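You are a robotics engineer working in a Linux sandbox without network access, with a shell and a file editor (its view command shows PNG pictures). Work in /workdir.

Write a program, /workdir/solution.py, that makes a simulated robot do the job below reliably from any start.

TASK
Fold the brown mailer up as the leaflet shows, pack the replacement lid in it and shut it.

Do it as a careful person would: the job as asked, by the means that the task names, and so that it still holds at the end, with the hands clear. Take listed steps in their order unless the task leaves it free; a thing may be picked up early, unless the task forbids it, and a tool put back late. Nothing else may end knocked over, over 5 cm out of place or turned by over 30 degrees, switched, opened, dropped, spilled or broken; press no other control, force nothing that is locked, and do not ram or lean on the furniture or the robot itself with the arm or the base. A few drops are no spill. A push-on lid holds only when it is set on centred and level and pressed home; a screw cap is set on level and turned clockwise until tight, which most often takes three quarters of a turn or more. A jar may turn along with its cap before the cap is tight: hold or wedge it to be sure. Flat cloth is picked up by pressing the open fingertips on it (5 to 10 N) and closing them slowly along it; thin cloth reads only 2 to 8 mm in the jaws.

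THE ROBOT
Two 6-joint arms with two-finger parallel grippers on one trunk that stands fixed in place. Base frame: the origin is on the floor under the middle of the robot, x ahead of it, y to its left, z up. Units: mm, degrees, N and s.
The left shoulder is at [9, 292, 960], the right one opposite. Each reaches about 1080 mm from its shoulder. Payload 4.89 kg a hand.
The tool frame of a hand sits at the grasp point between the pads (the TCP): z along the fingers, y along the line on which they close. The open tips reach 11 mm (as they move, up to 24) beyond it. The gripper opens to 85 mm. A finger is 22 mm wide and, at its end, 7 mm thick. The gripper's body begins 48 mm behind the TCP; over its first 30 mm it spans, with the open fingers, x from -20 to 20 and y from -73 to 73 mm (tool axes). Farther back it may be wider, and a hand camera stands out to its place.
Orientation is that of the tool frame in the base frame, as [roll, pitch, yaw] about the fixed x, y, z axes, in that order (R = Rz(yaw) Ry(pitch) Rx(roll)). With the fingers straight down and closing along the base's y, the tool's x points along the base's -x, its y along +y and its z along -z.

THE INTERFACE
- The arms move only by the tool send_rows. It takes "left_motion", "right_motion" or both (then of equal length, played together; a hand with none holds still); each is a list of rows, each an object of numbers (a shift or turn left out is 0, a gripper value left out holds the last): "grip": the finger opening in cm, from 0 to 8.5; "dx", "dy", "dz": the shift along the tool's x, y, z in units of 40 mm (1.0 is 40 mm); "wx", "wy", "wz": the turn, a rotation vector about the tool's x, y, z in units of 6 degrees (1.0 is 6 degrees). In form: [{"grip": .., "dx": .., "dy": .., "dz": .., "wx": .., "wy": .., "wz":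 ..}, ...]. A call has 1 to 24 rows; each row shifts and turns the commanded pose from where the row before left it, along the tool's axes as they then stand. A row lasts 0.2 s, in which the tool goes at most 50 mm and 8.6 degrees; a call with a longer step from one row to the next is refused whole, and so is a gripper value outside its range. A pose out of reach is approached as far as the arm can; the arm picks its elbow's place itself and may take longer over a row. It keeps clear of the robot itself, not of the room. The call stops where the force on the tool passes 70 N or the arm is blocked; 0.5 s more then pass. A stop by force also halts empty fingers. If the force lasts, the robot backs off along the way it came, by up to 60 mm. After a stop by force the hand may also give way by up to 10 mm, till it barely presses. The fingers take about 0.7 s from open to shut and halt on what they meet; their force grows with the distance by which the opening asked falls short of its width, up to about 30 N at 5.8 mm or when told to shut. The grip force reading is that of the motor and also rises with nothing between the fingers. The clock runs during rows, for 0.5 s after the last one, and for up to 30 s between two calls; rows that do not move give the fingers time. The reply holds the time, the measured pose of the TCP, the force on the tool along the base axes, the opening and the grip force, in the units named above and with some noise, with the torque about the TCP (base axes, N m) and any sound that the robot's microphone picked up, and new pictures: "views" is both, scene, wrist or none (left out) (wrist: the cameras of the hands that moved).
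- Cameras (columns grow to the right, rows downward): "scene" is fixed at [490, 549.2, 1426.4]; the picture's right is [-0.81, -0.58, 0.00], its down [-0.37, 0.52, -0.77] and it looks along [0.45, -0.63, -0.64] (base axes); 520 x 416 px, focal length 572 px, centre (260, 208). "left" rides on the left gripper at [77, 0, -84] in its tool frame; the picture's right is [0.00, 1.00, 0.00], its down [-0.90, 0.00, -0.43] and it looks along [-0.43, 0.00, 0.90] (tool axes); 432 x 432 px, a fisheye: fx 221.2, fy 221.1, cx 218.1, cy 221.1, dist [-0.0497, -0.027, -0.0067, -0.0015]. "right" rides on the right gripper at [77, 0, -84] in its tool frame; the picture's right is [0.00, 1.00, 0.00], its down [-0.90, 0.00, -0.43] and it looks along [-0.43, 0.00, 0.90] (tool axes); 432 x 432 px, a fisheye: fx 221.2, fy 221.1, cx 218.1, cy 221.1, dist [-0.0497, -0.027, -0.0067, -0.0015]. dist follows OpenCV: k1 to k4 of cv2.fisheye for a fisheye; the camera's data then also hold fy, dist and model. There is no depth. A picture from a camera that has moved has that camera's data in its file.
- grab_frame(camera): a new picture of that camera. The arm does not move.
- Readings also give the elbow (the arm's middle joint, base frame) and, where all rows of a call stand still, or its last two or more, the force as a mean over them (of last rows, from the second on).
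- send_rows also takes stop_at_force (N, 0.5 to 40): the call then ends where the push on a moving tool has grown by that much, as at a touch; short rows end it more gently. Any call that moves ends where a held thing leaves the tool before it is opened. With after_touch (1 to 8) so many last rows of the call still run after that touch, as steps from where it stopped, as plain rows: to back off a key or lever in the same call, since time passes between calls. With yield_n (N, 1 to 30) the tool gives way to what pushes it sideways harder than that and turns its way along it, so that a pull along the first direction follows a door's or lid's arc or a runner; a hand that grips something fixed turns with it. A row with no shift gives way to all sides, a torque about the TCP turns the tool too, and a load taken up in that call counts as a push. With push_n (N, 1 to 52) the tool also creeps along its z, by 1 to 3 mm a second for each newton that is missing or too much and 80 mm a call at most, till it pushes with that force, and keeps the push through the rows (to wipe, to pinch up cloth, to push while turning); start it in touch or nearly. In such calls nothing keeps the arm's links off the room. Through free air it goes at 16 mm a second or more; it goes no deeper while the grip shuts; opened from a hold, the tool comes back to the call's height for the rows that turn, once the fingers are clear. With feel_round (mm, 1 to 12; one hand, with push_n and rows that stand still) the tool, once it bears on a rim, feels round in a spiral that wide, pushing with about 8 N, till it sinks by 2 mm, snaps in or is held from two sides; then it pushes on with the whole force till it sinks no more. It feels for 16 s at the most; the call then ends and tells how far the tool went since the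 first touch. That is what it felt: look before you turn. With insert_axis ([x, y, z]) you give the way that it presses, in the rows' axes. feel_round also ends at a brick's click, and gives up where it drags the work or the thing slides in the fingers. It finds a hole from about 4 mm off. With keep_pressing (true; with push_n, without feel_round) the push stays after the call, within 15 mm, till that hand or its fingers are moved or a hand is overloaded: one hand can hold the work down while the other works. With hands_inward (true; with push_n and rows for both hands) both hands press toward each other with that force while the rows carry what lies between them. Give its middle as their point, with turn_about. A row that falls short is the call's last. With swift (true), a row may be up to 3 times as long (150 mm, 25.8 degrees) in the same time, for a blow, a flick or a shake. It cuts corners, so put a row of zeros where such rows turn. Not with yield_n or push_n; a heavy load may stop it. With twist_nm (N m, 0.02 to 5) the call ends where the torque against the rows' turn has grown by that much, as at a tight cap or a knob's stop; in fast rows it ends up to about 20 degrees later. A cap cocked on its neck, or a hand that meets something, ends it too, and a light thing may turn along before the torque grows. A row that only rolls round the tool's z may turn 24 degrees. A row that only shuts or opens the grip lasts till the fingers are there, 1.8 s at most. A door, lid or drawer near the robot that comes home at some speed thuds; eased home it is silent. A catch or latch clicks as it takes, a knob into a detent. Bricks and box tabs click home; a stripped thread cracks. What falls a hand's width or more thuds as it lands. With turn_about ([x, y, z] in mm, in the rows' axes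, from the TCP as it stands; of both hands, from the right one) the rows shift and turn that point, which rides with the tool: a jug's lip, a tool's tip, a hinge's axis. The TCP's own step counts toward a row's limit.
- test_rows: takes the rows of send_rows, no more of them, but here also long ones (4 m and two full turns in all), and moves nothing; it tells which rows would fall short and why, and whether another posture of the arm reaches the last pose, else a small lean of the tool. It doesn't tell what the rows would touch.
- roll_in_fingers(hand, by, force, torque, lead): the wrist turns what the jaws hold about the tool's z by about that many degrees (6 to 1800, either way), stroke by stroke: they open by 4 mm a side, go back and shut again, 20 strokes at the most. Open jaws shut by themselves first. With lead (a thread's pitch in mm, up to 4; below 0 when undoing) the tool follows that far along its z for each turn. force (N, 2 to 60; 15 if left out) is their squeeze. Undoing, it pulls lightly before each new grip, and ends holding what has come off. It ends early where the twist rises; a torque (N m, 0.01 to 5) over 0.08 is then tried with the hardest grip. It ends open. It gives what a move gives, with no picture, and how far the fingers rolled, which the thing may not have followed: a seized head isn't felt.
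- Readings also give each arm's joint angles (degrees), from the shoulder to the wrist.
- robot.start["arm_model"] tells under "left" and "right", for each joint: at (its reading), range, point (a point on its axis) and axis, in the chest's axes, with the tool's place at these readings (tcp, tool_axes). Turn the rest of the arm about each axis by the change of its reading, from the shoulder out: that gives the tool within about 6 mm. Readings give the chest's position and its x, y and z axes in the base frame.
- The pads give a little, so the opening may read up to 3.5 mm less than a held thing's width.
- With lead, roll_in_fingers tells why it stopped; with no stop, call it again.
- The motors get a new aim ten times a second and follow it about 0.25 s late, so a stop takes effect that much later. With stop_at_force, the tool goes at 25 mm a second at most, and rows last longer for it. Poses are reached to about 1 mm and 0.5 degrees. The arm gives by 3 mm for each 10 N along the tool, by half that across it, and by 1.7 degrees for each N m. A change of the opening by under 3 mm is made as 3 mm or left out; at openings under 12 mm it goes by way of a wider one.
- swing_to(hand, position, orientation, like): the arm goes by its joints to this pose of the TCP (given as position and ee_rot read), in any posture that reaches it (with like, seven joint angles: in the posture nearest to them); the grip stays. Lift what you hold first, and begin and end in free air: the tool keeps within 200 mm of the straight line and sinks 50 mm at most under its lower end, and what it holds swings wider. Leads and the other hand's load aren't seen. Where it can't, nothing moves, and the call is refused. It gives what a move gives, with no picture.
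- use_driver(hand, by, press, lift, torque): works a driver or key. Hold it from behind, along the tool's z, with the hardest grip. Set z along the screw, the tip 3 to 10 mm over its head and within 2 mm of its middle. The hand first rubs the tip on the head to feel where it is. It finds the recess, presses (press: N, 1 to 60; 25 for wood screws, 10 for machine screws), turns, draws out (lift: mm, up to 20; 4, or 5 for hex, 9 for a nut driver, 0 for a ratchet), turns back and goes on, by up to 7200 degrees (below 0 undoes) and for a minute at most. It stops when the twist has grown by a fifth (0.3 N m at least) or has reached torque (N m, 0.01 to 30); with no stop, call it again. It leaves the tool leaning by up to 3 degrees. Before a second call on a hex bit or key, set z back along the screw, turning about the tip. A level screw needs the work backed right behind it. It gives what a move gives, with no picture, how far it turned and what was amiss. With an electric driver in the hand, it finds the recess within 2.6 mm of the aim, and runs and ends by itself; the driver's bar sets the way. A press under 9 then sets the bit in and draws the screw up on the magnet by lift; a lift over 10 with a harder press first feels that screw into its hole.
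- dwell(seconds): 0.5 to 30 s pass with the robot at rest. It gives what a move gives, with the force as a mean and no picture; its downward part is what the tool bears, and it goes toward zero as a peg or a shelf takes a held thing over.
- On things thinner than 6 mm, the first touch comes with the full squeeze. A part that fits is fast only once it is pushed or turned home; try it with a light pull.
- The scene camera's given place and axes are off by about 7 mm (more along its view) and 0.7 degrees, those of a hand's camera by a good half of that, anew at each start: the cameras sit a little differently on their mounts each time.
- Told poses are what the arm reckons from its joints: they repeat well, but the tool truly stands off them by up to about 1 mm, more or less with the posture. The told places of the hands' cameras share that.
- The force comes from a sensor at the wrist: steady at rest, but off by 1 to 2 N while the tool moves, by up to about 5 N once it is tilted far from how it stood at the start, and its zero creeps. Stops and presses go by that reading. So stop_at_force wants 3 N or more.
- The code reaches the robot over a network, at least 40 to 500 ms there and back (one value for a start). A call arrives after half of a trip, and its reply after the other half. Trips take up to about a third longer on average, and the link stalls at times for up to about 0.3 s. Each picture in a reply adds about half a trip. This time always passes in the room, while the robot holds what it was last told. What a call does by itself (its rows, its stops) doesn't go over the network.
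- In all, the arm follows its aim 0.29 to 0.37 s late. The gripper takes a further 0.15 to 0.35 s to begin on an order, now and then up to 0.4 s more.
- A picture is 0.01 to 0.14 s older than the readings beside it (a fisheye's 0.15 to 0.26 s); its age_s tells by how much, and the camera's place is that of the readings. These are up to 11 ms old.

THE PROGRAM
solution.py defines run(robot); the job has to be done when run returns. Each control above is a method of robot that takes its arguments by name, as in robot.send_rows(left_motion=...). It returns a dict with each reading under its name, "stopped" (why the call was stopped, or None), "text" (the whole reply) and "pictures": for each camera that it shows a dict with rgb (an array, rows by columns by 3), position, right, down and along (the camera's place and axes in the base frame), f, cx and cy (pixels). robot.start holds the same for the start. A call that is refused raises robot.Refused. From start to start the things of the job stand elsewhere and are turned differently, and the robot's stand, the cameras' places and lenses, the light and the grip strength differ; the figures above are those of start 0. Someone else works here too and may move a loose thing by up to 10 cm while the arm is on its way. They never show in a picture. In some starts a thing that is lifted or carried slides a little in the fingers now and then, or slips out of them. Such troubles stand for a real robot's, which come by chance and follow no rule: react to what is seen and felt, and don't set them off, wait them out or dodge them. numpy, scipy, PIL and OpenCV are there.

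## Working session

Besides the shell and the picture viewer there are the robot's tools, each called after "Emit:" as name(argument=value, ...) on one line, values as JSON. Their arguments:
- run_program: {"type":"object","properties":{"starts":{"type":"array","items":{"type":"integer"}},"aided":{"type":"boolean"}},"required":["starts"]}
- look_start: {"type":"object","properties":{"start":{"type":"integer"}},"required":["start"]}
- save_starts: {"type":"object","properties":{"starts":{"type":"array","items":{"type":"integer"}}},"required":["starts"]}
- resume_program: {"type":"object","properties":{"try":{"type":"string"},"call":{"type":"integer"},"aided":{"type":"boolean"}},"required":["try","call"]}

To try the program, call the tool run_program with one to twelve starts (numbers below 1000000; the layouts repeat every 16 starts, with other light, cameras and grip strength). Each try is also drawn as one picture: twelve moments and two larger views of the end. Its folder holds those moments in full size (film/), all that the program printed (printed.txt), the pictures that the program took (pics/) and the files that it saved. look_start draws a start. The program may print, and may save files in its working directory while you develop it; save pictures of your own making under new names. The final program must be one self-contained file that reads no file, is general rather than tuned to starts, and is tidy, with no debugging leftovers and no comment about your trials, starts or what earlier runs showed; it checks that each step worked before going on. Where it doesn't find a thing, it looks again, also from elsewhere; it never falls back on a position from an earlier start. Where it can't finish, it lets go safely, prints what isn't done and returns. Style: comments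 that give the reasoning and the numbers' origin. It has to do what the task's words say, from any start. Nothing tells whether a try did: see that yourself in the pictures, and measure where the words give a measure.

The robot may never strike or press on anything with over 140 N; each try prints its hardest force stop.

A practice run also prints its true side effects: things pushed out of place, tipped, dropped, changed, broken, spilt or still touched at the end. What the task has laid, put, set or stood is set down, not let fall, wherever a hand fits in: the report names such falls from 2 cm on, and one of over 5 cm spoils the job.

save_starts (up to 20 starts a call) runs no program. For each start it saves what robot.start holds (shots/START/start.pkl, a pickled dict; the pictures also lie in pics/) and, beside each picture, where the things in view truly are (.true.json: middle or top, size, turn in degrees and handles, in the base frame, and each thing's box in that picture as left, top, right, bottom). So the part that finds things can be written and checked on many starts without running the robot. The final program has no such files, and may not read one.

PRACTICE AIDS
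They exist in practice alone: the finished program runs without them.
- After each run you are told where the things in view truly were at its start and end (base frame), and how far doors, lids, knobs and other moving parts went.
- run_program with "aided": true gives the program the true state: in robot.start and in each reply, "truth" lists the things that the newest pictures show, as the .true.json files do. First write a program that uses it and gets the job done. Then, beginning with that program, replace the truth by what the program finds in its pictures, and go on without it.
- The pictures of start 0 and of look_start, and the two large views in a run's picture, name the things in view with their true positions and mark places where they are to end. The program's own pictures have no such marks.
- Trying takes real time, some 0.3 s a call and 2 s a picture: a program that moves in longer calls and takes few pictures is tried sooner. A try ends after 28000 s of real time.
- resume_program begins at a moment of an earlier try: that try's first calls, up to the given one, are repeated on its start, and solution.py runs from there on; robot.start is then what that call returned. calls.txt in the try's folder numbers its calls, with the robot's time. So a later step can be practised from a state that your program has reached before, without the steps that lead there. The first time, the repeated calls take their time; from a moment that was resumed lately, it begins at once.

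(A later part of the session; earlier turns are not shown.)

```bash
cd /workdir && ls
```

```text
__pycache__
cam.py
dev.py
devlib.py
kin.py
lastlog
my
pics
runs
shots
solution.py
src
start0
t1.py
t2.py
t3.py
```

```bash
cd /workdir && cat src/a_geo.py src/b_motion.py
```

```text
"""Fold a roll-end mailer from its flat blank, pack the replacement lid and shut it.

Box frame: origin on the table under the middle of the base panel, x to the right,
y from the front wall to the lid, z up.  Units are mm, degrees and N.
"""
import cv2
import numpy as np
from scipy.optimize import least_squares
from scipy.spatial.transform import Rotation

X, Y, Z = np.eye(3)
TABLE = 740.0  # height of the table top


class Trouble(Exception):
    """A step could not be brought to its end."""


def vec(*v):
    return np.array(v, float)


def unit(v):
    return np.asarray(v, float) / np.linalg.norm(v)


def turn(axis, deg):
    return Rotation.from_rotvec(unit(axis) * np.radians(deg)).as_matrix()


def wrap(deg):
    return (deg + 180.0) % 360.0 - 180.0


def steps(a, b, step):
    """From a to b, both included, in equal steps no longer than step."""
    return np.linspace(a, b, int(np.ceil(abs(b - a) / step)) + 1)


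# ---------------------------------------------------------------- the blank

CARD = 3.0  # thickness; the creases turn about its middle
FRONT_Y, BACK_Y, LID_Y, FLAP_Y, FLAP_END = -56.5, 56.5, 114.7, 224.3, 276.0
SIDE_X, EAR_X, WING_X, TOP_X, INNER_X = 93.3, 89.8, 81.8, 151.4, 158.2


def _mirrored(half):
    return half + [(-x, y) for x, y in half[::-1]]


def _panels():
    """name: (parent, point on the crease, way out from it, convex outline), all as the blank lies flat.

    The outlines were measured on rectified close-ups of the blank.  A side's panels are named (part, +-1).
    """
    p = {
        'base': (None, None, None, _mirrored([(SIDE_X, FRONT_Y), (SIDE_X, BACK_Y)])),
        'front': ('base', (0, FRONT_Y), -Y, _mirrored([(90.5, -114.8), (90.5, FRONT_Y)])),
        'back': ('base', (0, BACK_Y), Y, _mirrored([(90.5, BACK_Y), (90.5, LID_Y)])),
        'lid': ('back', (0, LID_Y), Y, _mirrored([(83.2, LID_Y), (83.2, FLAP_Y)])),
        'flap': ('lid', (0, FLAP_Y), Y, _mirrored([(77.7, FLAP_Y), (77.7, 252), (75.9, 261.2), (70.7, 269),
                                                   (62.9, 274.2), (53.7, FLAP_END)])),
    }
    ear = [(EAR_X, 59), (140.5, 59), (143, 62), (143, 96.6), (118, 111), (EAR_X, 112.5)]
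    wing = [(WING_X, 116.3), (95, 120), (106.5, 128), (120, 143.6), (131.6, 163.3), (131.6, 200.6), (WING_X, 218.1)]
    for s in (1, -1):
        def side(outline, f=1):
            return [(s * x, f * y) for x, y in outline]

        def strip(x0, y0, x1, y1):
            return side([(x0, -y0), (x1, -y1), (x1, y1), (x0, y0)])

        p['front ear', s] = ('front', (s * EAR_X, -86), s * X, side(ear, -1))
        p['back ear', s] = ('back', (s * EAR_X, 86), s * X, side(ear))
        p['wing', s] = ('lid', (s * WING_X, 167), s * X, side(wing))
        p['outer', s] = ('base', (s * SIDE_X, 0), s * X, strip(SIDE_X, 57.7, TOP_X, 57.7))
        p['top', s] = (('outer', s), (s * TOP_X, 0), s * X, strip(TOP_X, 53.6, INNER_X, 53.5))
        p['inner', s] = (('top', s), (s * INNER_X, 0), s * X, strip(INNER_X, 53.5, 214.7, 51))
    return p


PANELS = _panels()


def placed(name, folds):
    """(Q, t) such that Q @ p + t is where the flat blank's point p of that panel is at these fold angles."""
    parent, point, out, _ = PANELS[name]
    if parent is None:
        return np.eye(3), np.zeros(3)
    Q, t = placed(parent, folds)
    own, pivot = turn(np.cross(out, Z), folds.get(name, 0.0)), vec(*point, CARD / 2)
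    return Q @ own, Q @ (pivot - own @ pivot) + t


def on_panel(name, folds, x, y, z=CARD / 2):
    Q, t = placed(name, folds)
    return Q @ vec(x, y, z) + t


def depth_in(outline, xy):
    """How far the points lie inside a convex outline; below 0 outside."""
    a = np.asarray(outline, float)
    edge = np.roll(a, -1, 0) - a
    normal = edge[:, ::-1] * [-1, 1] / np.linalg.norm(edge, axis=1)[:, None]
    normal *= np.sign(normal[0] @ (a.mean(0) - a[0]))
    return (xy @ normal.T - (a * normal).sum(1)).min(-1)


# ---------------------------------------------------------------- the gripper

def tip_length(opening):
    """How far the fingertips stand beyond the TCP: they swing on links of 57 mm."""
    return np.sqrt(57.15 ** 2 - (opening / 2 - 5) ** 2) - 33.3


def finger_points(opening):
    """Points on the long edges of the fingers' last 45 mm, in tool axes from the middle between the tips."""
    back = np.arange(0, 45, 0.5)
    thick = np.interp(back, [0, 5, 8, 38, 48], [6.5, 7, 13, 13, 30])
    wide = np.interp(back, [0, 2, 38, 45], [9.5, 11, 11, 13.5])
    return np.vstack([np.column_stack([sx * wide, sy * (opening / 2 + f * thick), -back])
                      for sx in (-1, 0, 1) for sy in (-1, 1) for f in (0, 1)])


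def leaning(lean, toward, camera):
    """Tool axes: fingers down, the hand leant by lean toward that level way, its camera on the side camera."""
    z = -(np.cos(np.radians(lean)) * Z + np.sin(np.radians(lean)) * unit(toward))
    x = unit(camera - z * (camera @ z))
    return np.column_stack([x, np.cross(z, x), z])


def pushing(name, folds, R, x, y):
    """Where the shut tips stand when they are under the point x, y of a panel and the fingers just bear on it."""
    Q, _ = placed(name, folds)
    points = finger_points(0) @ (Q.T @ R).T
    over = depth_in(PANELS[name][3], points[:, :2] + [x, y]) > 0
    return on_panel(name, folds, x, y, -points[over, 2].max())


# ---------------------------------------------------------------- moving the hands

class Frame:
    """A level frame on the table top."""

    def __init__(self, x=0.0, y=0.0, yaw=0.0):
        self.origin, self.yaw, self.axes = vec(x, y, TABLE), float(yaw), turn(Z, yaw)

    def out(self, p):
        return np.asarray(p, float) @ self.axes.T + self.origin

    def into(self, p):
        return (np.asarray(p, float) - self.origin) @ self.axes

    def moved(self, x=0.0, y=0.0, yaw=0.0):
        return Frame(*self.out([x, y, 0])[:2], self.yaw + yaw)


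class Hand:
    """One arm.  Its poses are those of the middle between the fingertips, in the job's current box frame."""

    def __init__(self, job, name):
        self.job, self.name = job, name
        self.opening = min(85.0, self.read('gripper_width'))
        self.sync()

    def read(self, what):
        return np.array(self.job.readings[f'{self.name}_{what}'], float)

    def measured(self):
        return self.read('position'), Rotation.from_euler('xyz', self.read('ee_rot'), degrees=True).as_matrix()

    def sync(self):
        """Rows are relative; an unloaded arm is where it was told to be, so its reading renews the bookkeeping."""
        self.aim = self.measured()

    def _in_box(self, pose):
        p, R = pose
        return self.job.box.into(p + R[:, 2] * tip_length(self.opening)), self.job.box.axes.T @ R

    @property
    def tip(self):
        return self._in_box(self.aim)[0]

    @property
    def axes(self):
        return self._in_box(self.aim)[1]

    @property
    def true_tip(self):
        return self._in_box(self.measured())[0]

    @property
    def force(self):
        return self.read('ft_force') @ self.job.box.axes

    def send(self, rows, **options):
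        return self.job.note(self.job.robot.send_rows(**{f'{self.name}_motion': rows}, **options))

    def follow(self, way, mm=8.0, deg=4.0, **options):
        """Goes through the (tip, axes[, opening]) of way at mm and deg a row; tells why it stopped, if it did."""
        box, (p, R), opening = self.job.box, self.aim, self.opening
        rows, after = [], []
        for tip, axes, *grip in way:
            opening = grip[0] if grip else opening
            R_end = box.axes @ axes
            p_end = box.out(tip) - R_end[:, 2] * tip_length(opening)
            spin = Rotation.from_matrix(R.T @ R_end).as_rotvec()
            n = max(1, int(np.ceil(max(np.linalg.norm(p_end - p) / mm, np.degrees(np.linalg.norm(spin)) / deg))))
            shift = (p_end - p) / n
            for _ in range(n):
                row = dict(zip(('dx', 'dy', 'dz', 'wx', 'wy', 'wz'),
                               map(float, [*R.T @ shift / 40, *np.degrees(spin) / n / 6])))
                if grip:
                    row['grip'] = opening / 10
                p, R = p + shift, R @ Rotation.from_rotvec(spin / n).as_matrix()
                rows.append(row)
                after.append(((p, R), opening))
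        for i in range(0, len(rows), 24):
            reply = self.send(rows[i:i + 24], **options)
            self.aim, self.opening = after[min(i + 24, len(rows)) - 1]
            if reply['stopped']:
                self.sync()
                return reply['stopped']
        return None

    def work(self, way, mm=8.0, deg=4.0):
        """Like follow, where a stop means that something is in the way."""
        stopped = self.follow(way, mm, deg)
        if stopped and 'left the tool' not in stopped:
            raise Trouble(f'the {self.name} hand was stopped: {stopped}')

    def travel(self, *way):
        """Through free air to the last pose of way, with a check and a trim of where the hand has come to."""
        tip, axes = way[-1][:2]
        self.work([*way, (tip, axes)], 40, 8)
        for _ in range(3):
            self.sync()
            off = np.linalg.norm(self.tip - tip)
            if off < 0.5:
                return
            self.work([(tip, axes)] * 2, 20, 4)
        self.sync()
        if np.linalg.norm(self.tip - tip) > 3:
            raise Trouble(f'the {self.name} hand cannot reach its place')

    def shift(self, by, mm=8.0):
        self.work([(self.tip + by, self.axes)], mm)

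    def grip(self, opening):
        self.send([{'grip': opening / 10}] * 4)
        self.opening = opening
        return float(self.read('gripper_width'))

    def feel(self, by, force=3.0):
        """Creeps by that much at most; True if it touched something on the way."""
        return bool(self.follow([(self.tip + by, self.axes)], 2.0, stop_at_force=force))

    def press(self, force):
        """Bears down with that force until this hand is moved again."""
        self.send([{}] * 5, push_n=force, keep_pressing=True, insert_axis=[float(v) for v in self.aim[1].T @ -Z])
        self.sync()
```

```bash
cd /workdir && cat src/b2_push.py src/d_job.py dev.py solution.py; cat lastlog
```

```text
# ---------------------------------------------------------------- sliding the flat blank

def depth_in_blank(xy):
    return np.max([depth_in(panel[3], xy) for panel in PANELS.values()], 0)


def outline_points(step):
    """Points about step apart on the flat blank's outer edge, and the outward normals there."""
    points, normals = [], []
    for panel in PANELS.values():
        corners = np.array(panel[3], float)
        for a, b in zip(corners, np.roll(corners, -1, 0)):
            n = max(1, round(np.linalg.norm(b - a) / step))
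            out = unit((b - a)[::-1] * [1, -1])
            out *= np.sign(out @ (a - corners.mean(0)))
            for p in a + np.outer((np.arange(n) + 0.5) / n, b - a):
                if depth_in_blank(p + 5 * out) < -1:
                    points.append(p)
                    normals.append(out)
    return np.array(points), np.array(normals)


RIM = outline_points(25)[0]
SHEET = np.mgrid[-219:220:6, -117:280:6].reshape(2, -1).T.astype(float)
SHEET = SHEET[depth_in_blank(SHEET) > -1]
MIDDLE = SHEET.mean(0)  # centre of weight, and so of the table's friction
SPREAD = np.linalg.norm(SHEET - MIDDLE, axis=1).mean()  # friction's mean lever about that centre

# Places on straight edges where a fingertip has room: x, y and the heading of the inward normal (right half).
_EDGES = [(0, FLAP_END, 270), (38, FLAP_END, 270), (108, 208.9, 251), (131.6, 182, 180), (143, 82, 180),
          (190, 52.1, 268), (214.7, 0, 180), (190, -52.1, 92), (143, -82, 180), (72, -114.8, 90), (30, -114.8, 90)]
EDGES = _EDGES + [(-x, y, 180 - a) for x, y, a in _EDGES[1:]]


def heading(deg):
    return np.stack([np.cos(np.radians(deg)), np.sin(np.radians(deg))], -1)


def carried(pose, xy):
    """Points xy of a body at the level pose (x, y, yaw); both broadcast."""
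    c, s = np.moveaxis(heading(pose[..., 2]), -1, 0)
    return np.stack([pose[..., 0] + c * xy[..., 0] - s * xy[..., 1], pose[..., 1] + s * xy[..., 0] + c * xy[..., 1]], -1)


def chained(pose, step):
    return np.concatenate([carried(pose, step), (pose[..., 2] + step[..., 2])[..., None]], -1)


def slide(edge, skew, length):
    """The blank's step when a fingertip that sticks to an edge pushes it that far, skew degrees off the normal.

    Sliding friction lets a body shift along the force and spin by the torque over SPREAD squared.
    """
    lever, force = vec(*edge[:2]) - MIDDLE, heading(edge[2] + skew)
    spin = (lever[0] * force[1] - lever[1] * force[0]) / SPREAD ** 2 + 1e-9
    angle = spin * length / np.linalg.norm(force + spin * vec(-lever[1], lever[0]))
    pivot = MIDDLE + vec(-force[1], force[0]) / spin
    return np.append(pivot - carried(vec(0, 0, np.degrees(angle)), pivot), np.degrees(angle))


# Skews stay well inside the 20 degrees at which a fingertip slips on card.
PUSHES = [(e, k, n) for e in EDGES for k in (-11, 0, 11) for n in (2, 4, 6, 9, 13, 18, 25, 35, 50, 70, 95, 125, 160)]
PUSH_STEPS = np.array([[slide(e, k, n * part) for part in (0.5, 1)] for e, k, n in PUSHES])
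PUSH_POINTS = np.array([e[:2] for e, _, _ in PUSHES], float)


def off_goal(pose):
    """Distance from the working place; along the table's edge it matters least."""
    return np.sqrt((pose[..., 0] / 5) ** 2 + pose[..., 1] ** 2 + (2.7 * pose[..., 2]) ** 2)


def gap_to_blank(pose, point):
    """Distance from a point to the flat blank at each pose."""
    back = np.concatenate([np.zeros_like(pose[..., :2]), -pose[..., 2:]], -1)
    local = carried(back, point - pose[..., :2])
    return np.linalg.norm(local[..., None, :] - RIM, axis=-1).min(-1)


def plan_push(pose, allowed):
    """The first of the up to three pushes that end nearest to the pose (0, 0, 0); allowed(pose) masks PUSHES."""
    best, beam = (np.inf, None), [(pose, None, 0.0)]
    for _ in range(3):
        found = []
        for start, first, spent in beam:
            ends = chained(start, PUSH_STEPS[:, 1])
            # A push is worth about 2 mm, and a tenth of its way goes wrong.
            cost = spent + 2 + 0.02 * np.array([n for _, _, n in PUSHES])
            total = np.where(allowed(start), off_goal(ends) + cost, np.inf)
            for edge in np.split(np.arange(len(PUSHES)), len(EDGES)):
                for i in edge[np.argsort(total[edge])[:3]]:
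                    if np.isfinite(total[i]):
                        found.append((total[i], ends[i], i if first is None else first, cost[i]))
        found.sort(key=lambda f: f[0])
        if found and found[0][0] < best[0]:
            best = (found[0][0], found[0][2])
        beam = [f[1:] for f in found[:60]]
    return best[1]


# ---------------------------------------------------------------- the job

BENCH_DEPTH = 35.0  # the base's middle lies this far behind the table's edge, so that 22 mm of the side walls overhang
ITEM_WIDTH = 59.0


class Job:
    def __init__(self, robot):
        self.robot, self.readings, self.box = robot, dict(robot.start), Frame()
        self.hands = {-1: Hand(self, 'left'), 1: Hand(self, 'right')}
        self.m = -1  # the side of the arm that is nearer to the work
        self.folds = {}

    def note(self, reply):
        self.readings.update(reply)
        return reply

    def mark(self, what):
        pass

    @property
    def near(self):
        return self.hands[self.m]

    @property
    def far(self):
        return self.hands[-self.m]

    def arm_base(self, s):
        """The place of the arm's first, upright axis."""
        return vec(*self.robot.start['arm_model'][self.hands[s].name]['point'][0][:2], TABLE)

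    def reach(self, s, point):
        return np.linalg.norm(np.asarray(point)[..., :2] - self.arm_base(s)[:2], axis=-1)

    def toward_arm(self, s, point):
        return unit((self.box.into(self.arm_base(s)) - point) * [1, 1, 0])

    def rest(self, s):
        """Takes a hand up and out of the other's way."""
        base = self.box.into(self.arm_base(s))
        way = unit(self.box.into(self.bench.origin) - base)
        place = base + (500 * turn(Z, -35 * s) @ way if s == self.m else 560 * way)
        self.hands[s].travel((place + 280 * Z, leaning(0, Y, self.toward_arm(s, place))))

    # ------------------------------------------------------------ bringing the blank to the table's edge

    def place_blank(self):
        """Pushes the blank by its edges until it lies at the bench frame."""
        bases = {s: self.bench.into(self.arm_base(s))[:2] for s in self.hands}
        deepest, pusher = None, self.m
        for _ in range(22):
            pose = vec(*self.bench.into(self.box.origin)[:2], wrap(self.box.yaw - self.bench.yaw))
            self.mark(f'push from {pose}')
            if abs(pose[0]) < 22 and abs(pose[1]) + 2.4 * abs(pose[2]) < 5.5:
                return
            item = self.bench.into(self.item.origin)[:2]
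            # The leaflet stands somewhere behind: the blank goes no deeper than it has lain.
            deepest = deepest or max(carried(pose, RIM)[:, 1].max(), FLAP_END + 50) + 8
            room = min(65.0, gap_to_blank(pose, item) - 3)

            def fingers(start):
                return carried(start, PUSH_POINTS), carried(chained(start, PUSH_STEPS[:, 1]), PUSH_POINTS)

            def reaches(s, start):
                far = np.linalg.norm(np.array(fingers(start)) - bases[s], axis=-1)
                return (far.min(0) > 340) & (far.max(0) < 900)

            def allowed(start):
                poses, (first, last) = chained(start, PUSH_STEPS), fingers(start)
                fine = (carried(poses[..., None, :], RIM)[..., 1].max(-1) < deepest)
                fine &= carried(poses, MIDDLE)[..., 1] > 25 - BENCH_DEPTH + 35
                fine &= gap_to_blank(poses, item) > room
                on_or_off = (first[:, 1] > 15 - BENCH_DEPTH) | (last[:, 1] < -25 - BENCH_DEPTH)
                return (fine.all(-1) & on_or_off & (np.linalg.norm(first - item, axis=-1) > 80)
                        & (reaches(1, start) | reaches(-1, start)))

            i = plan_push(pose, allowed)
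            if i is None:
                break
            if not reaches(pusher, pose)[i] or (pusher != self.m and reaches(self.m, pose)[i]):
                self.rest(pusher)
                pusher = -pusher
            self.push_blank(pusher, *PUSHES[i])
            self.find_flat_blank(pusher)
        raise Trouble('the blank could not be slid to the edge of the table')

    def push_blank(self, s, edge, skew, length):
        hand, point, inward = self.hands[s], vec(*edge[:2], 0.4), vec(*heading(edge[2]), 0)
        # One of the shut fingers' four flat sides faces the edge: the one that leaves the camera toward the arm.
        k = max(range(4), key=lambda k: turn(Z, 90 * k) @ inward @ self.toward_arm(s, point))
        R = leaning(0, Y, turn(Z, 90 * k) @ inward)
        tip = point - inward * (6.5 if k % 2 else 11)
        start = tip - 9 * inward
        hand.travel((start + 110 * Z, R, 0), (start + 12 * Z, R))
        if hand.feel(-11 * Z, 3) and hand.true_tip[2] > 1.8:
            hand.shift(110 * Z, 30)  # it has come down on the blank, which is not where it was
            return
        way = [(tip, R)]
        for n in steps(0, length, 12)[1:]:
            step = slide(edge, skew, n)
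            way.append((np.append(carried(step, tip), tip[2]), turn(Z, step[2]) @ R))
        hand.work(way, 8, 3)
        end, R = way[-1]
        clear = end - 5 * turn(Z, step[2]) @ inward
        hand.work([(clear, R), (clear + 110 * Z, R)], 30)

    # ------------------------------------------------------------ the replacement lid

    def take_item(self, s, lean):
        """Takes the lid by its round wall, across its lever, and lifts it."""
        hand = self.hands[s]
        middle = self.box.into(self.item.origin)
        lever = turn(Z, self.item.yaw - self.box.yaw) @ X
        ways = [turn(Z, a) @ self.toward_arm(s, middle) for a in (0, 15, -15, 30, -30, 45, -45)]
        way = next(w for w in ways if abs(w @ lever) > 0.6)
        R = leaning(lean, way, way)
        tip = middle + (3 + 11 * np.sin(np.radians(lean))) * Z - way * 8 * np.tan(np.radians(lean))
        hand.travel((tip + 100 * Z, R, 85), (tip, R))
        hand.work([(tip, R, ITEM_WIDTH - 7)] * 6)
        width = float(hand.read('gripper_width'))
        self.mark(f'item gripped {width}')
        held = R.T @ (middle - tip), R.T
        hand.shift(110 * Z, 20)
        return held

    def put_item(self, s, held, place, R):
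        hand = self.hands[s]
        tip = place - R @ held[0]
        hand.work([(tip + 110 * Z, R)], 25, 6)
        hand.travel((tip + 7 * Z, R))
        hand.feel(-14 * Z, 3)
        hand.work([(hand.tip, R, ITEM_WIDTH + 14)] * 5)
        hand.sync()
        hand.shift(-120 * R[:, 2], 25)

    def park_item(self):
        """Sets the lid aside if it lies where the blank has to go."""
        pose = vec(*self.bench.into(self.box.origin)[:2], wrap(self.box.yaw - self.bench.yaw))
        item = self.bench.into(self.item.origin)[:2]
        gaps = gap_to_blank(np.outer(steps(0, 1, 0.1), pose), item)
        if gaps[0] > 100 and gaps.min() > gaps[-1] - 1:
            return
        if gaps.min() > 100:
            return
        held = self.take_item(self.m, 0)
        place = self.box.into(self.bench.out([-self.m * 250, 225, 0]))
        self.put_item(self.m, held, place, self.near.axes)
        self.find_item(self.m)

    # ------------------------------------------------------------ folding

    def hold_base(self, s, x, y, R, force=25):
        """Sets the shut fingers on the base panel and keeps it pressed to the table."""
        hand = self.hands[s]
        tip = vec(x, y, CARD - (finger_points(0) @ R.T)[:, 2].min())
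        hand.travel((tip + 8 * Z - 110 * R[:, 2], R, 0), (tip + 8 * Z, R))
        if not hand.feel(-16 * Z, 4):
            raise Trouble('the base panel was not felt')
        hand.press(force)

    def let_go_base(self, s):
        hand = self.hands[s]
        hand.shift(16 * Z)
        hand.sync()
        hand.shift(-110 * hand.axes[:, 2], 30)
        self.rest(s)

    def sweep(self, s, name, R, x, y, angles, folds, hold=9.0):
        """Folds a panel through the angles with the shut fingers, holds it there and lets it spring back."""
        hand = self.hands[s]
        way = [(pushing(name, {**folds, name: a}, R, x, y), R) for a in angles]
        hand.work(way)
        self.note(self.robot.dwell(seconds=hold))
        self.mark(f'{name} held')
        return way

    def raise_back(self):
        m, hand = self.m, self.near
        self.hold_base(-m, 0, -10, leaning(50, -Y, -Y))
        R, opening = leaning(7, Y, m * X), 30.0

        def with_pad_at(p, axes):
            return p - opening / 2 * axes[:, 1] * np.sign(axes[1, 1]), axes

        start = vec(0, FLAP_END + 7, 8)
        hand.travel((*with_pad_at(start + 120 * Z, R), opening), with_pad_at(start, R))
        if not hand.feel(-14 * Z, 4):
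            raise Trouble('the table was not felt')
        hand.shift(-0.3 * Z)
        if not hand.feel(-16 * Y, 3):
            raise Trouble('the edge of the flap was not felt')
        hand.shift(-2.5 * Y)
        self.mark('edge')
        crease = vec(0, FLAP_Y, 0)
        arm = hand.tip + opening / 2 * R[:, 1] * np.sign(R[1, 1]) - crease
        hand.work([with_pad_at(crease + turn(X, a) @ arm, R) for a in steps(0, 60, 5)], 2)
        self.mark('flap lifted')

        def flap_pose(folds, y, beside=0.0):
            Q, _ = placed('flap', folds)
            axes = np.column_stack([m * X, np.cross(-Q @ Y, m * X), -Q @ Y])
            return on_panel('flap', folds, 0, y, CARD / 2 + beside), axes

        hand.work([with_pad_at(vec(0, FLAP_END - 5, 48), R), with_pad_at(vec(0, FLAP_END + 20, 48), R)], 6)
        self.mark('flap free')
        folds = {'flap': 50}
        tip, R = flap_pose(folds, FLAP_END - 25)
        opening = 40.0
        hand.travel((*with_pad_at(vec(0, FLAP_END + 25, 12), R), opening))
        hand.work([with_pad_at(vec(0, 258, 9), R), flap_pose(folds, FLAP_END - 25, 18.5)], 5)
        self.mark('under flap')
        hand.work([flap_pose(folds, FLAP_END - 25, 8) + (19,), flap_pose(folds, FLAP_END - 25, 3)], 3)
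        hand.work([(tip, R, 0)] * 5)
        self.mark('flap gripped')
        way = [flap_pose({'back': b, 'lid': 25 * min(1, b / 60), 'flap': np.interp(b, [0, 50, 100], [50, 10, 0])},
                         FLAP_END - 25) for b in steps(0, 100, 5)]
        hand.work(way, 15)
        self.mark('chain up')
        way = [flap_pose({'back': b, 'lid': 10, 'flap': 15}, FLAP_END - 25) for b in steps(85, 55, 10)]
        hand.work(way, 15)
        hand.grip(40)
        hand.sync()
        hand.shift(-60 * hand.axes[:, 2], 20)
        self.mark('chain free')
        R = leaning(45, Y, m * X)
        hand.travel((vec(0, 260, 230), R, 0), (vec(0, 200, 60), R), (vec(0, 125, 28), R))
        way = self.sweep(m, 'back', R, 0, BACK_Y + 42, steps(55, 135, 6), {})
        hand.work(way[:1:-1] + [(vec(0, 150, 60), R)], 15)
        self.mark('back done')
        hand.travel((vec(m * 200, 170, 200), R))
        self.rest(m)
        self.let_go_base(-m)

    def raise_front(self):
        m, hand = self.m, self.far
        self.hold_base(m, m * 35, 8, leaning(25, m * X, -Y))
        R = leaning(45, -Y, -Y)
        x, y = -m * 26, FRONT_Y - 42
        first = pushing('front', {}, R, x, y)
        hand.travel((first + vec(0, -45, 60), R, 0), (first + vec(0, -45, -3), R), (first + vec(0, 0, -3), R))
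        way = self.sweep(-m, 'front', R, x, y, steps(0, 135, 6), {})
        hand.work(way[:10:-1] + [(way[11][0] - 60 * R[:, 2], R)], 15)
        self.mark('front done')
        self.rest(-m)
        self.let_go_base(m)
import sys,glob,pickle
sys.path.insert(0,'/workdir')
for f in sorted(glob.glob('/workdir/src/*.py')): exec(compile(open(f).read(),f,'exec'))
np.set_printoptions(precision=1, suppress=True, linewidth=200)
def log(*a):
    with open('log.txt','a') as f: print(*a,file=f)
NAMES={'front wall':'front','back wall':'back','lid':'lid','tuck flap':'flap'}
for w,s in (('left',-1),('right',1)):
    for a,b in (('front ear','front ear'),('back ear','back ear'),('lid wing','wing'),('outer wall','outer'),('wall top','top'),('inner wall','inner')): NAMES[w+' '+a]=(b,s)
def short(k): return k if isinstance(k,str) else 'LxR'[k[1]+1]+''.join(w[0] for w in k[0].split())
def truth_of(rep):
    tr=rep.get('truth') or []
    if isinstance(tr,dict): tr=tr.get('things',[])
    return {t['name'].replace('brown mailer ',''):t for t in tr}
def true_frame(T,ang):
    A=[];Bp=[]
    for n,k in NAMES.items():
        if n not in T: continue
        par=PANELS[k][0]; ok=True; q=par
        while q!='base':
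            ok&=q in ang; q=PANELS[q][0]
        if not ok or (not isinstance(k,str) and k[0] in('front ear','back ear','wing')): continue
        A.append(on_panel(par,ang,*PANELS[k][1])[:2]); Bp.append(T[n]['pivot'][:2])
    m=T.get('brown mailer')
    if m is None and len(A)<2: return None
    y0=0
    if m: A.append([0,0]); Bp.append(m['centre'][:2]); y0=m['yaw']
    A=np.array(A);Bp=np.array(Bp,float)
    def res(v):
        r=(A@turn(Z,v[2])[:2,:2].T+v[:2]-Bp).ravel()
        return np.append(r,wrap(v[2]-y0) if m else 0)
    return Frame(*least_squares(res,[*Bp.mean(0),y0]).x)
class Dev(Job):
    quiet=()
    brief=('push from',)
    def __init__(s,robot):
        s.T={}; s.ang={}; s.n=0
        super().__init__(robot); s.note(robot.start); s.n=0
    def note(s,rep):
        s.n+=1
        T=truth_of(rep)
        if T: s.T.update(T); s.fresh=T; s.ang.update({NAMES[n]:t['now'] for n,t in T.items() if n in NAMES})
        if rep.get('stopped') and 'changed by as much' not in rep['stopped']: log('   STOP',rep['stopped'][:120])
        for l in rep.get('text','').split('\n'):
            if any(w in l.lower() for w in ('sound','click','thud','short','heard')): log('   TEXT',l[:160])
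        return super().note(rep)
    def truth(s,cams=('scene','left','right')):
        T={}
        for c in cams:
            rep=s.note(s.robot.grab_frame(camera=c)); T.update(truth_of(rep))
        return T,{NAMES[n]:t['now'] for n,t in T.items() if n in NAMES}
    def mark(s,what):
        if any(q in what for q in s.quiet): return
        if any(q in what for q in s.brief): return log('#%d'%s.n,what)
        T,ang=s.truth(); f=true_frame(T,ang)
        off='' if f is None else '%s %.1f'%(s.box.into(f.origin)[:2],wrap(f.yaw-s.box.yaw))
        tl=T.get('brown mailer',{}).get('tilt',0)
        log('#%d %s: off %s%s |'%(s.n,what,off,' tilt %d'%tl if tl else ''),' '.join('%s=%.0f'%(short(k),v) for k,v in sorted(ang.items(),key=lambda kv:short(kv[0])) if abs(v)>1.5),'|',
            ' '.join('%s F%s w%.1f'%(h.name[0],np.round(h.force).astype(int),h.read('gripper_width')) for h in s.hands.values()))
    def true_box(s):
        T,ang=s.truth(); s.box=true_frame(T,ang); s.folds=ang; return s.box
    def find_flat_blank(s,h): s.true_box()
    def find_box(s,*a): s.true_box()
    def find_item(s,h):
        s.truth(); t=s.T['replacement lid']; s.item=Frame(*t['centre'][:2],t['yaw']); s.item=s.item.moved(-7*ITEMSIGN)
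    def setup(s):
        s.true_box(); s.bench=stand(s.box.origin)
        if 'replacement lid' in s.T: s.find_item(0)
ITEMSIGN=-1
def stand(c):
    if c[1]>300 or c[0]+c[1]<0: 
        o=vec(790,90,0)+340*unit([-1,1,0])+(35+5)*unit([1,1,0]); return Frame(o[0],o[1],-45)
    return Frame(590+35,250,-90)
import sys,time
sys.path.insert(0,'/workdir')
from dev import *
def run(robot):
    j=Dev(robot); j.setup()
    try:
        j.rest(1); j.rest(-1); j.find_item(0)
        j.park_item(); j.place_blank()
        j.rest(-1); j.rest(1); j.mark('placed')
        j.raise_back(); j.true_box(); j.raise_front(); j.mark('end')
    except Trouble as e: log('TROUBLE',e); j.mark('trouble')
#!/bin/bash
d=$(ls -d /workdir/runs/*/ | tail -1); echo $d; cat $d/log.txt | cut -c1-${1:-200}
```

```bash
cd /workdir && ./lastlog 220; ls runs/021_start3 runs/021_start3/film; ls my | head -50
```

```text
/workdir/runs/021_start3/
#22 item gripped 58.8: off [0. 0.] 0.0 |  | l F[0 0 0] w58.8 r F[ 0  0 -1] w85.2
#34 push from [-132.8  160.9   53.2]
#45 push from [-70.4  97.5  41.7]
#56 push from [-41.5  51.8  24.5]
#66 push from [-43.4  15.8   7.1]
#75 push from [-0.7 17.9  3.3]
#85 push from [-9.5 -0.2  0.7]
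#94 placed: off [0.1 0.1] 0.0 |  | l F[0 0 0] w0.0 r F[-1  0  0] w85.2
#110 edge: off [-0.2  0.6] -0.0 |  | l F[1 6 0] w31.2 r F[ 2 -6 24] w0.0
#115 flap lifted: off [-0.5 -0. ] 0.0 | flap=15 | l F[0 0 0] w30.0 r F[ 2 -8 24] w0.0
#119 flap free: off [-0.5  0.1] 0.0 | flap=15 | l F[0 0 0] w30.0 r F[ 2 -8 25] w0.0
#124 under flap: off [-0.4  0.2] 0.1 | back=5 flap=21 lid=4 | l F[0 1 1] w40.0 r F[ 1 -7 24] w0.0
#129 flap gripped: off [-0.3  1.6] 0.1 | flap=44 lid=4 | l F[ 1 -8  2] w3.2 r F[ 1 -2 24] w0.0
#134 chain up: off [-0.4 -1.1] -0.4 tilt 6 | back=105 flap=4 lid=11 | l F[-3  1 -1] w2.9 r F[ 1 -3 24] w0.0
#140 chain free: off [-0.2  1.7] 0.0 | back=48 flap=16 lid=6 | l F[0 1 0] w40.0 r F[ 1 -2 24] w0.0
   TEXT left hand out of reach, approached as far as the arm can: row 5 (row 5: joint 3 at its end (1 is at the shoulder); short by 6.0 mm and 1.0 degrees)
#149 back held: off [-0.1  1.7] 0.0 | back=132 flap=16 | l F[-1  6  4] w0.0 r F[ 1 -5 25] w0.0
#153 back done: off [-0.1  1.6] 0.0 | back=76 flap=16 lid=4 | l F[0 1 1] w0.0 r F[ 2 -4 26] w0.0
#180 front held: off [0.2 0.4] 0.1 | back=76 front=134 lid=4 | l F[-2  0 23] w0.0 r F[ 0 -4  0] w0.0
#184 front done: off [0.3 0.5] 0.1 | back=76 front=79 lid=4 | l F[-2  0 25] w0.0 r F[ 1 -1 -1] w0.0
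#194 end: off [0.4 0.1] 0.1 | back=75 flap=16 front=79 lid=4 | l F[0 0 0] w0.0 r F[0 0 0] w0.0
runs/021_start3:
calls.txt
film
film.png
log.txt
pics
printed.txt
solution.py

runs/021_start3/film:
00_0s.png
01_8s.png
02_38s.png
03_58s.png
04_83s.png
05_111s.png
06_127s.png
07_154s.png
08_173s.png
09_207s.png
10_258s.png
11_271s.png
a.png
b.png
g.png
leaf.png
lefts.png
scenes0.png
scenes1.png
top.png
```

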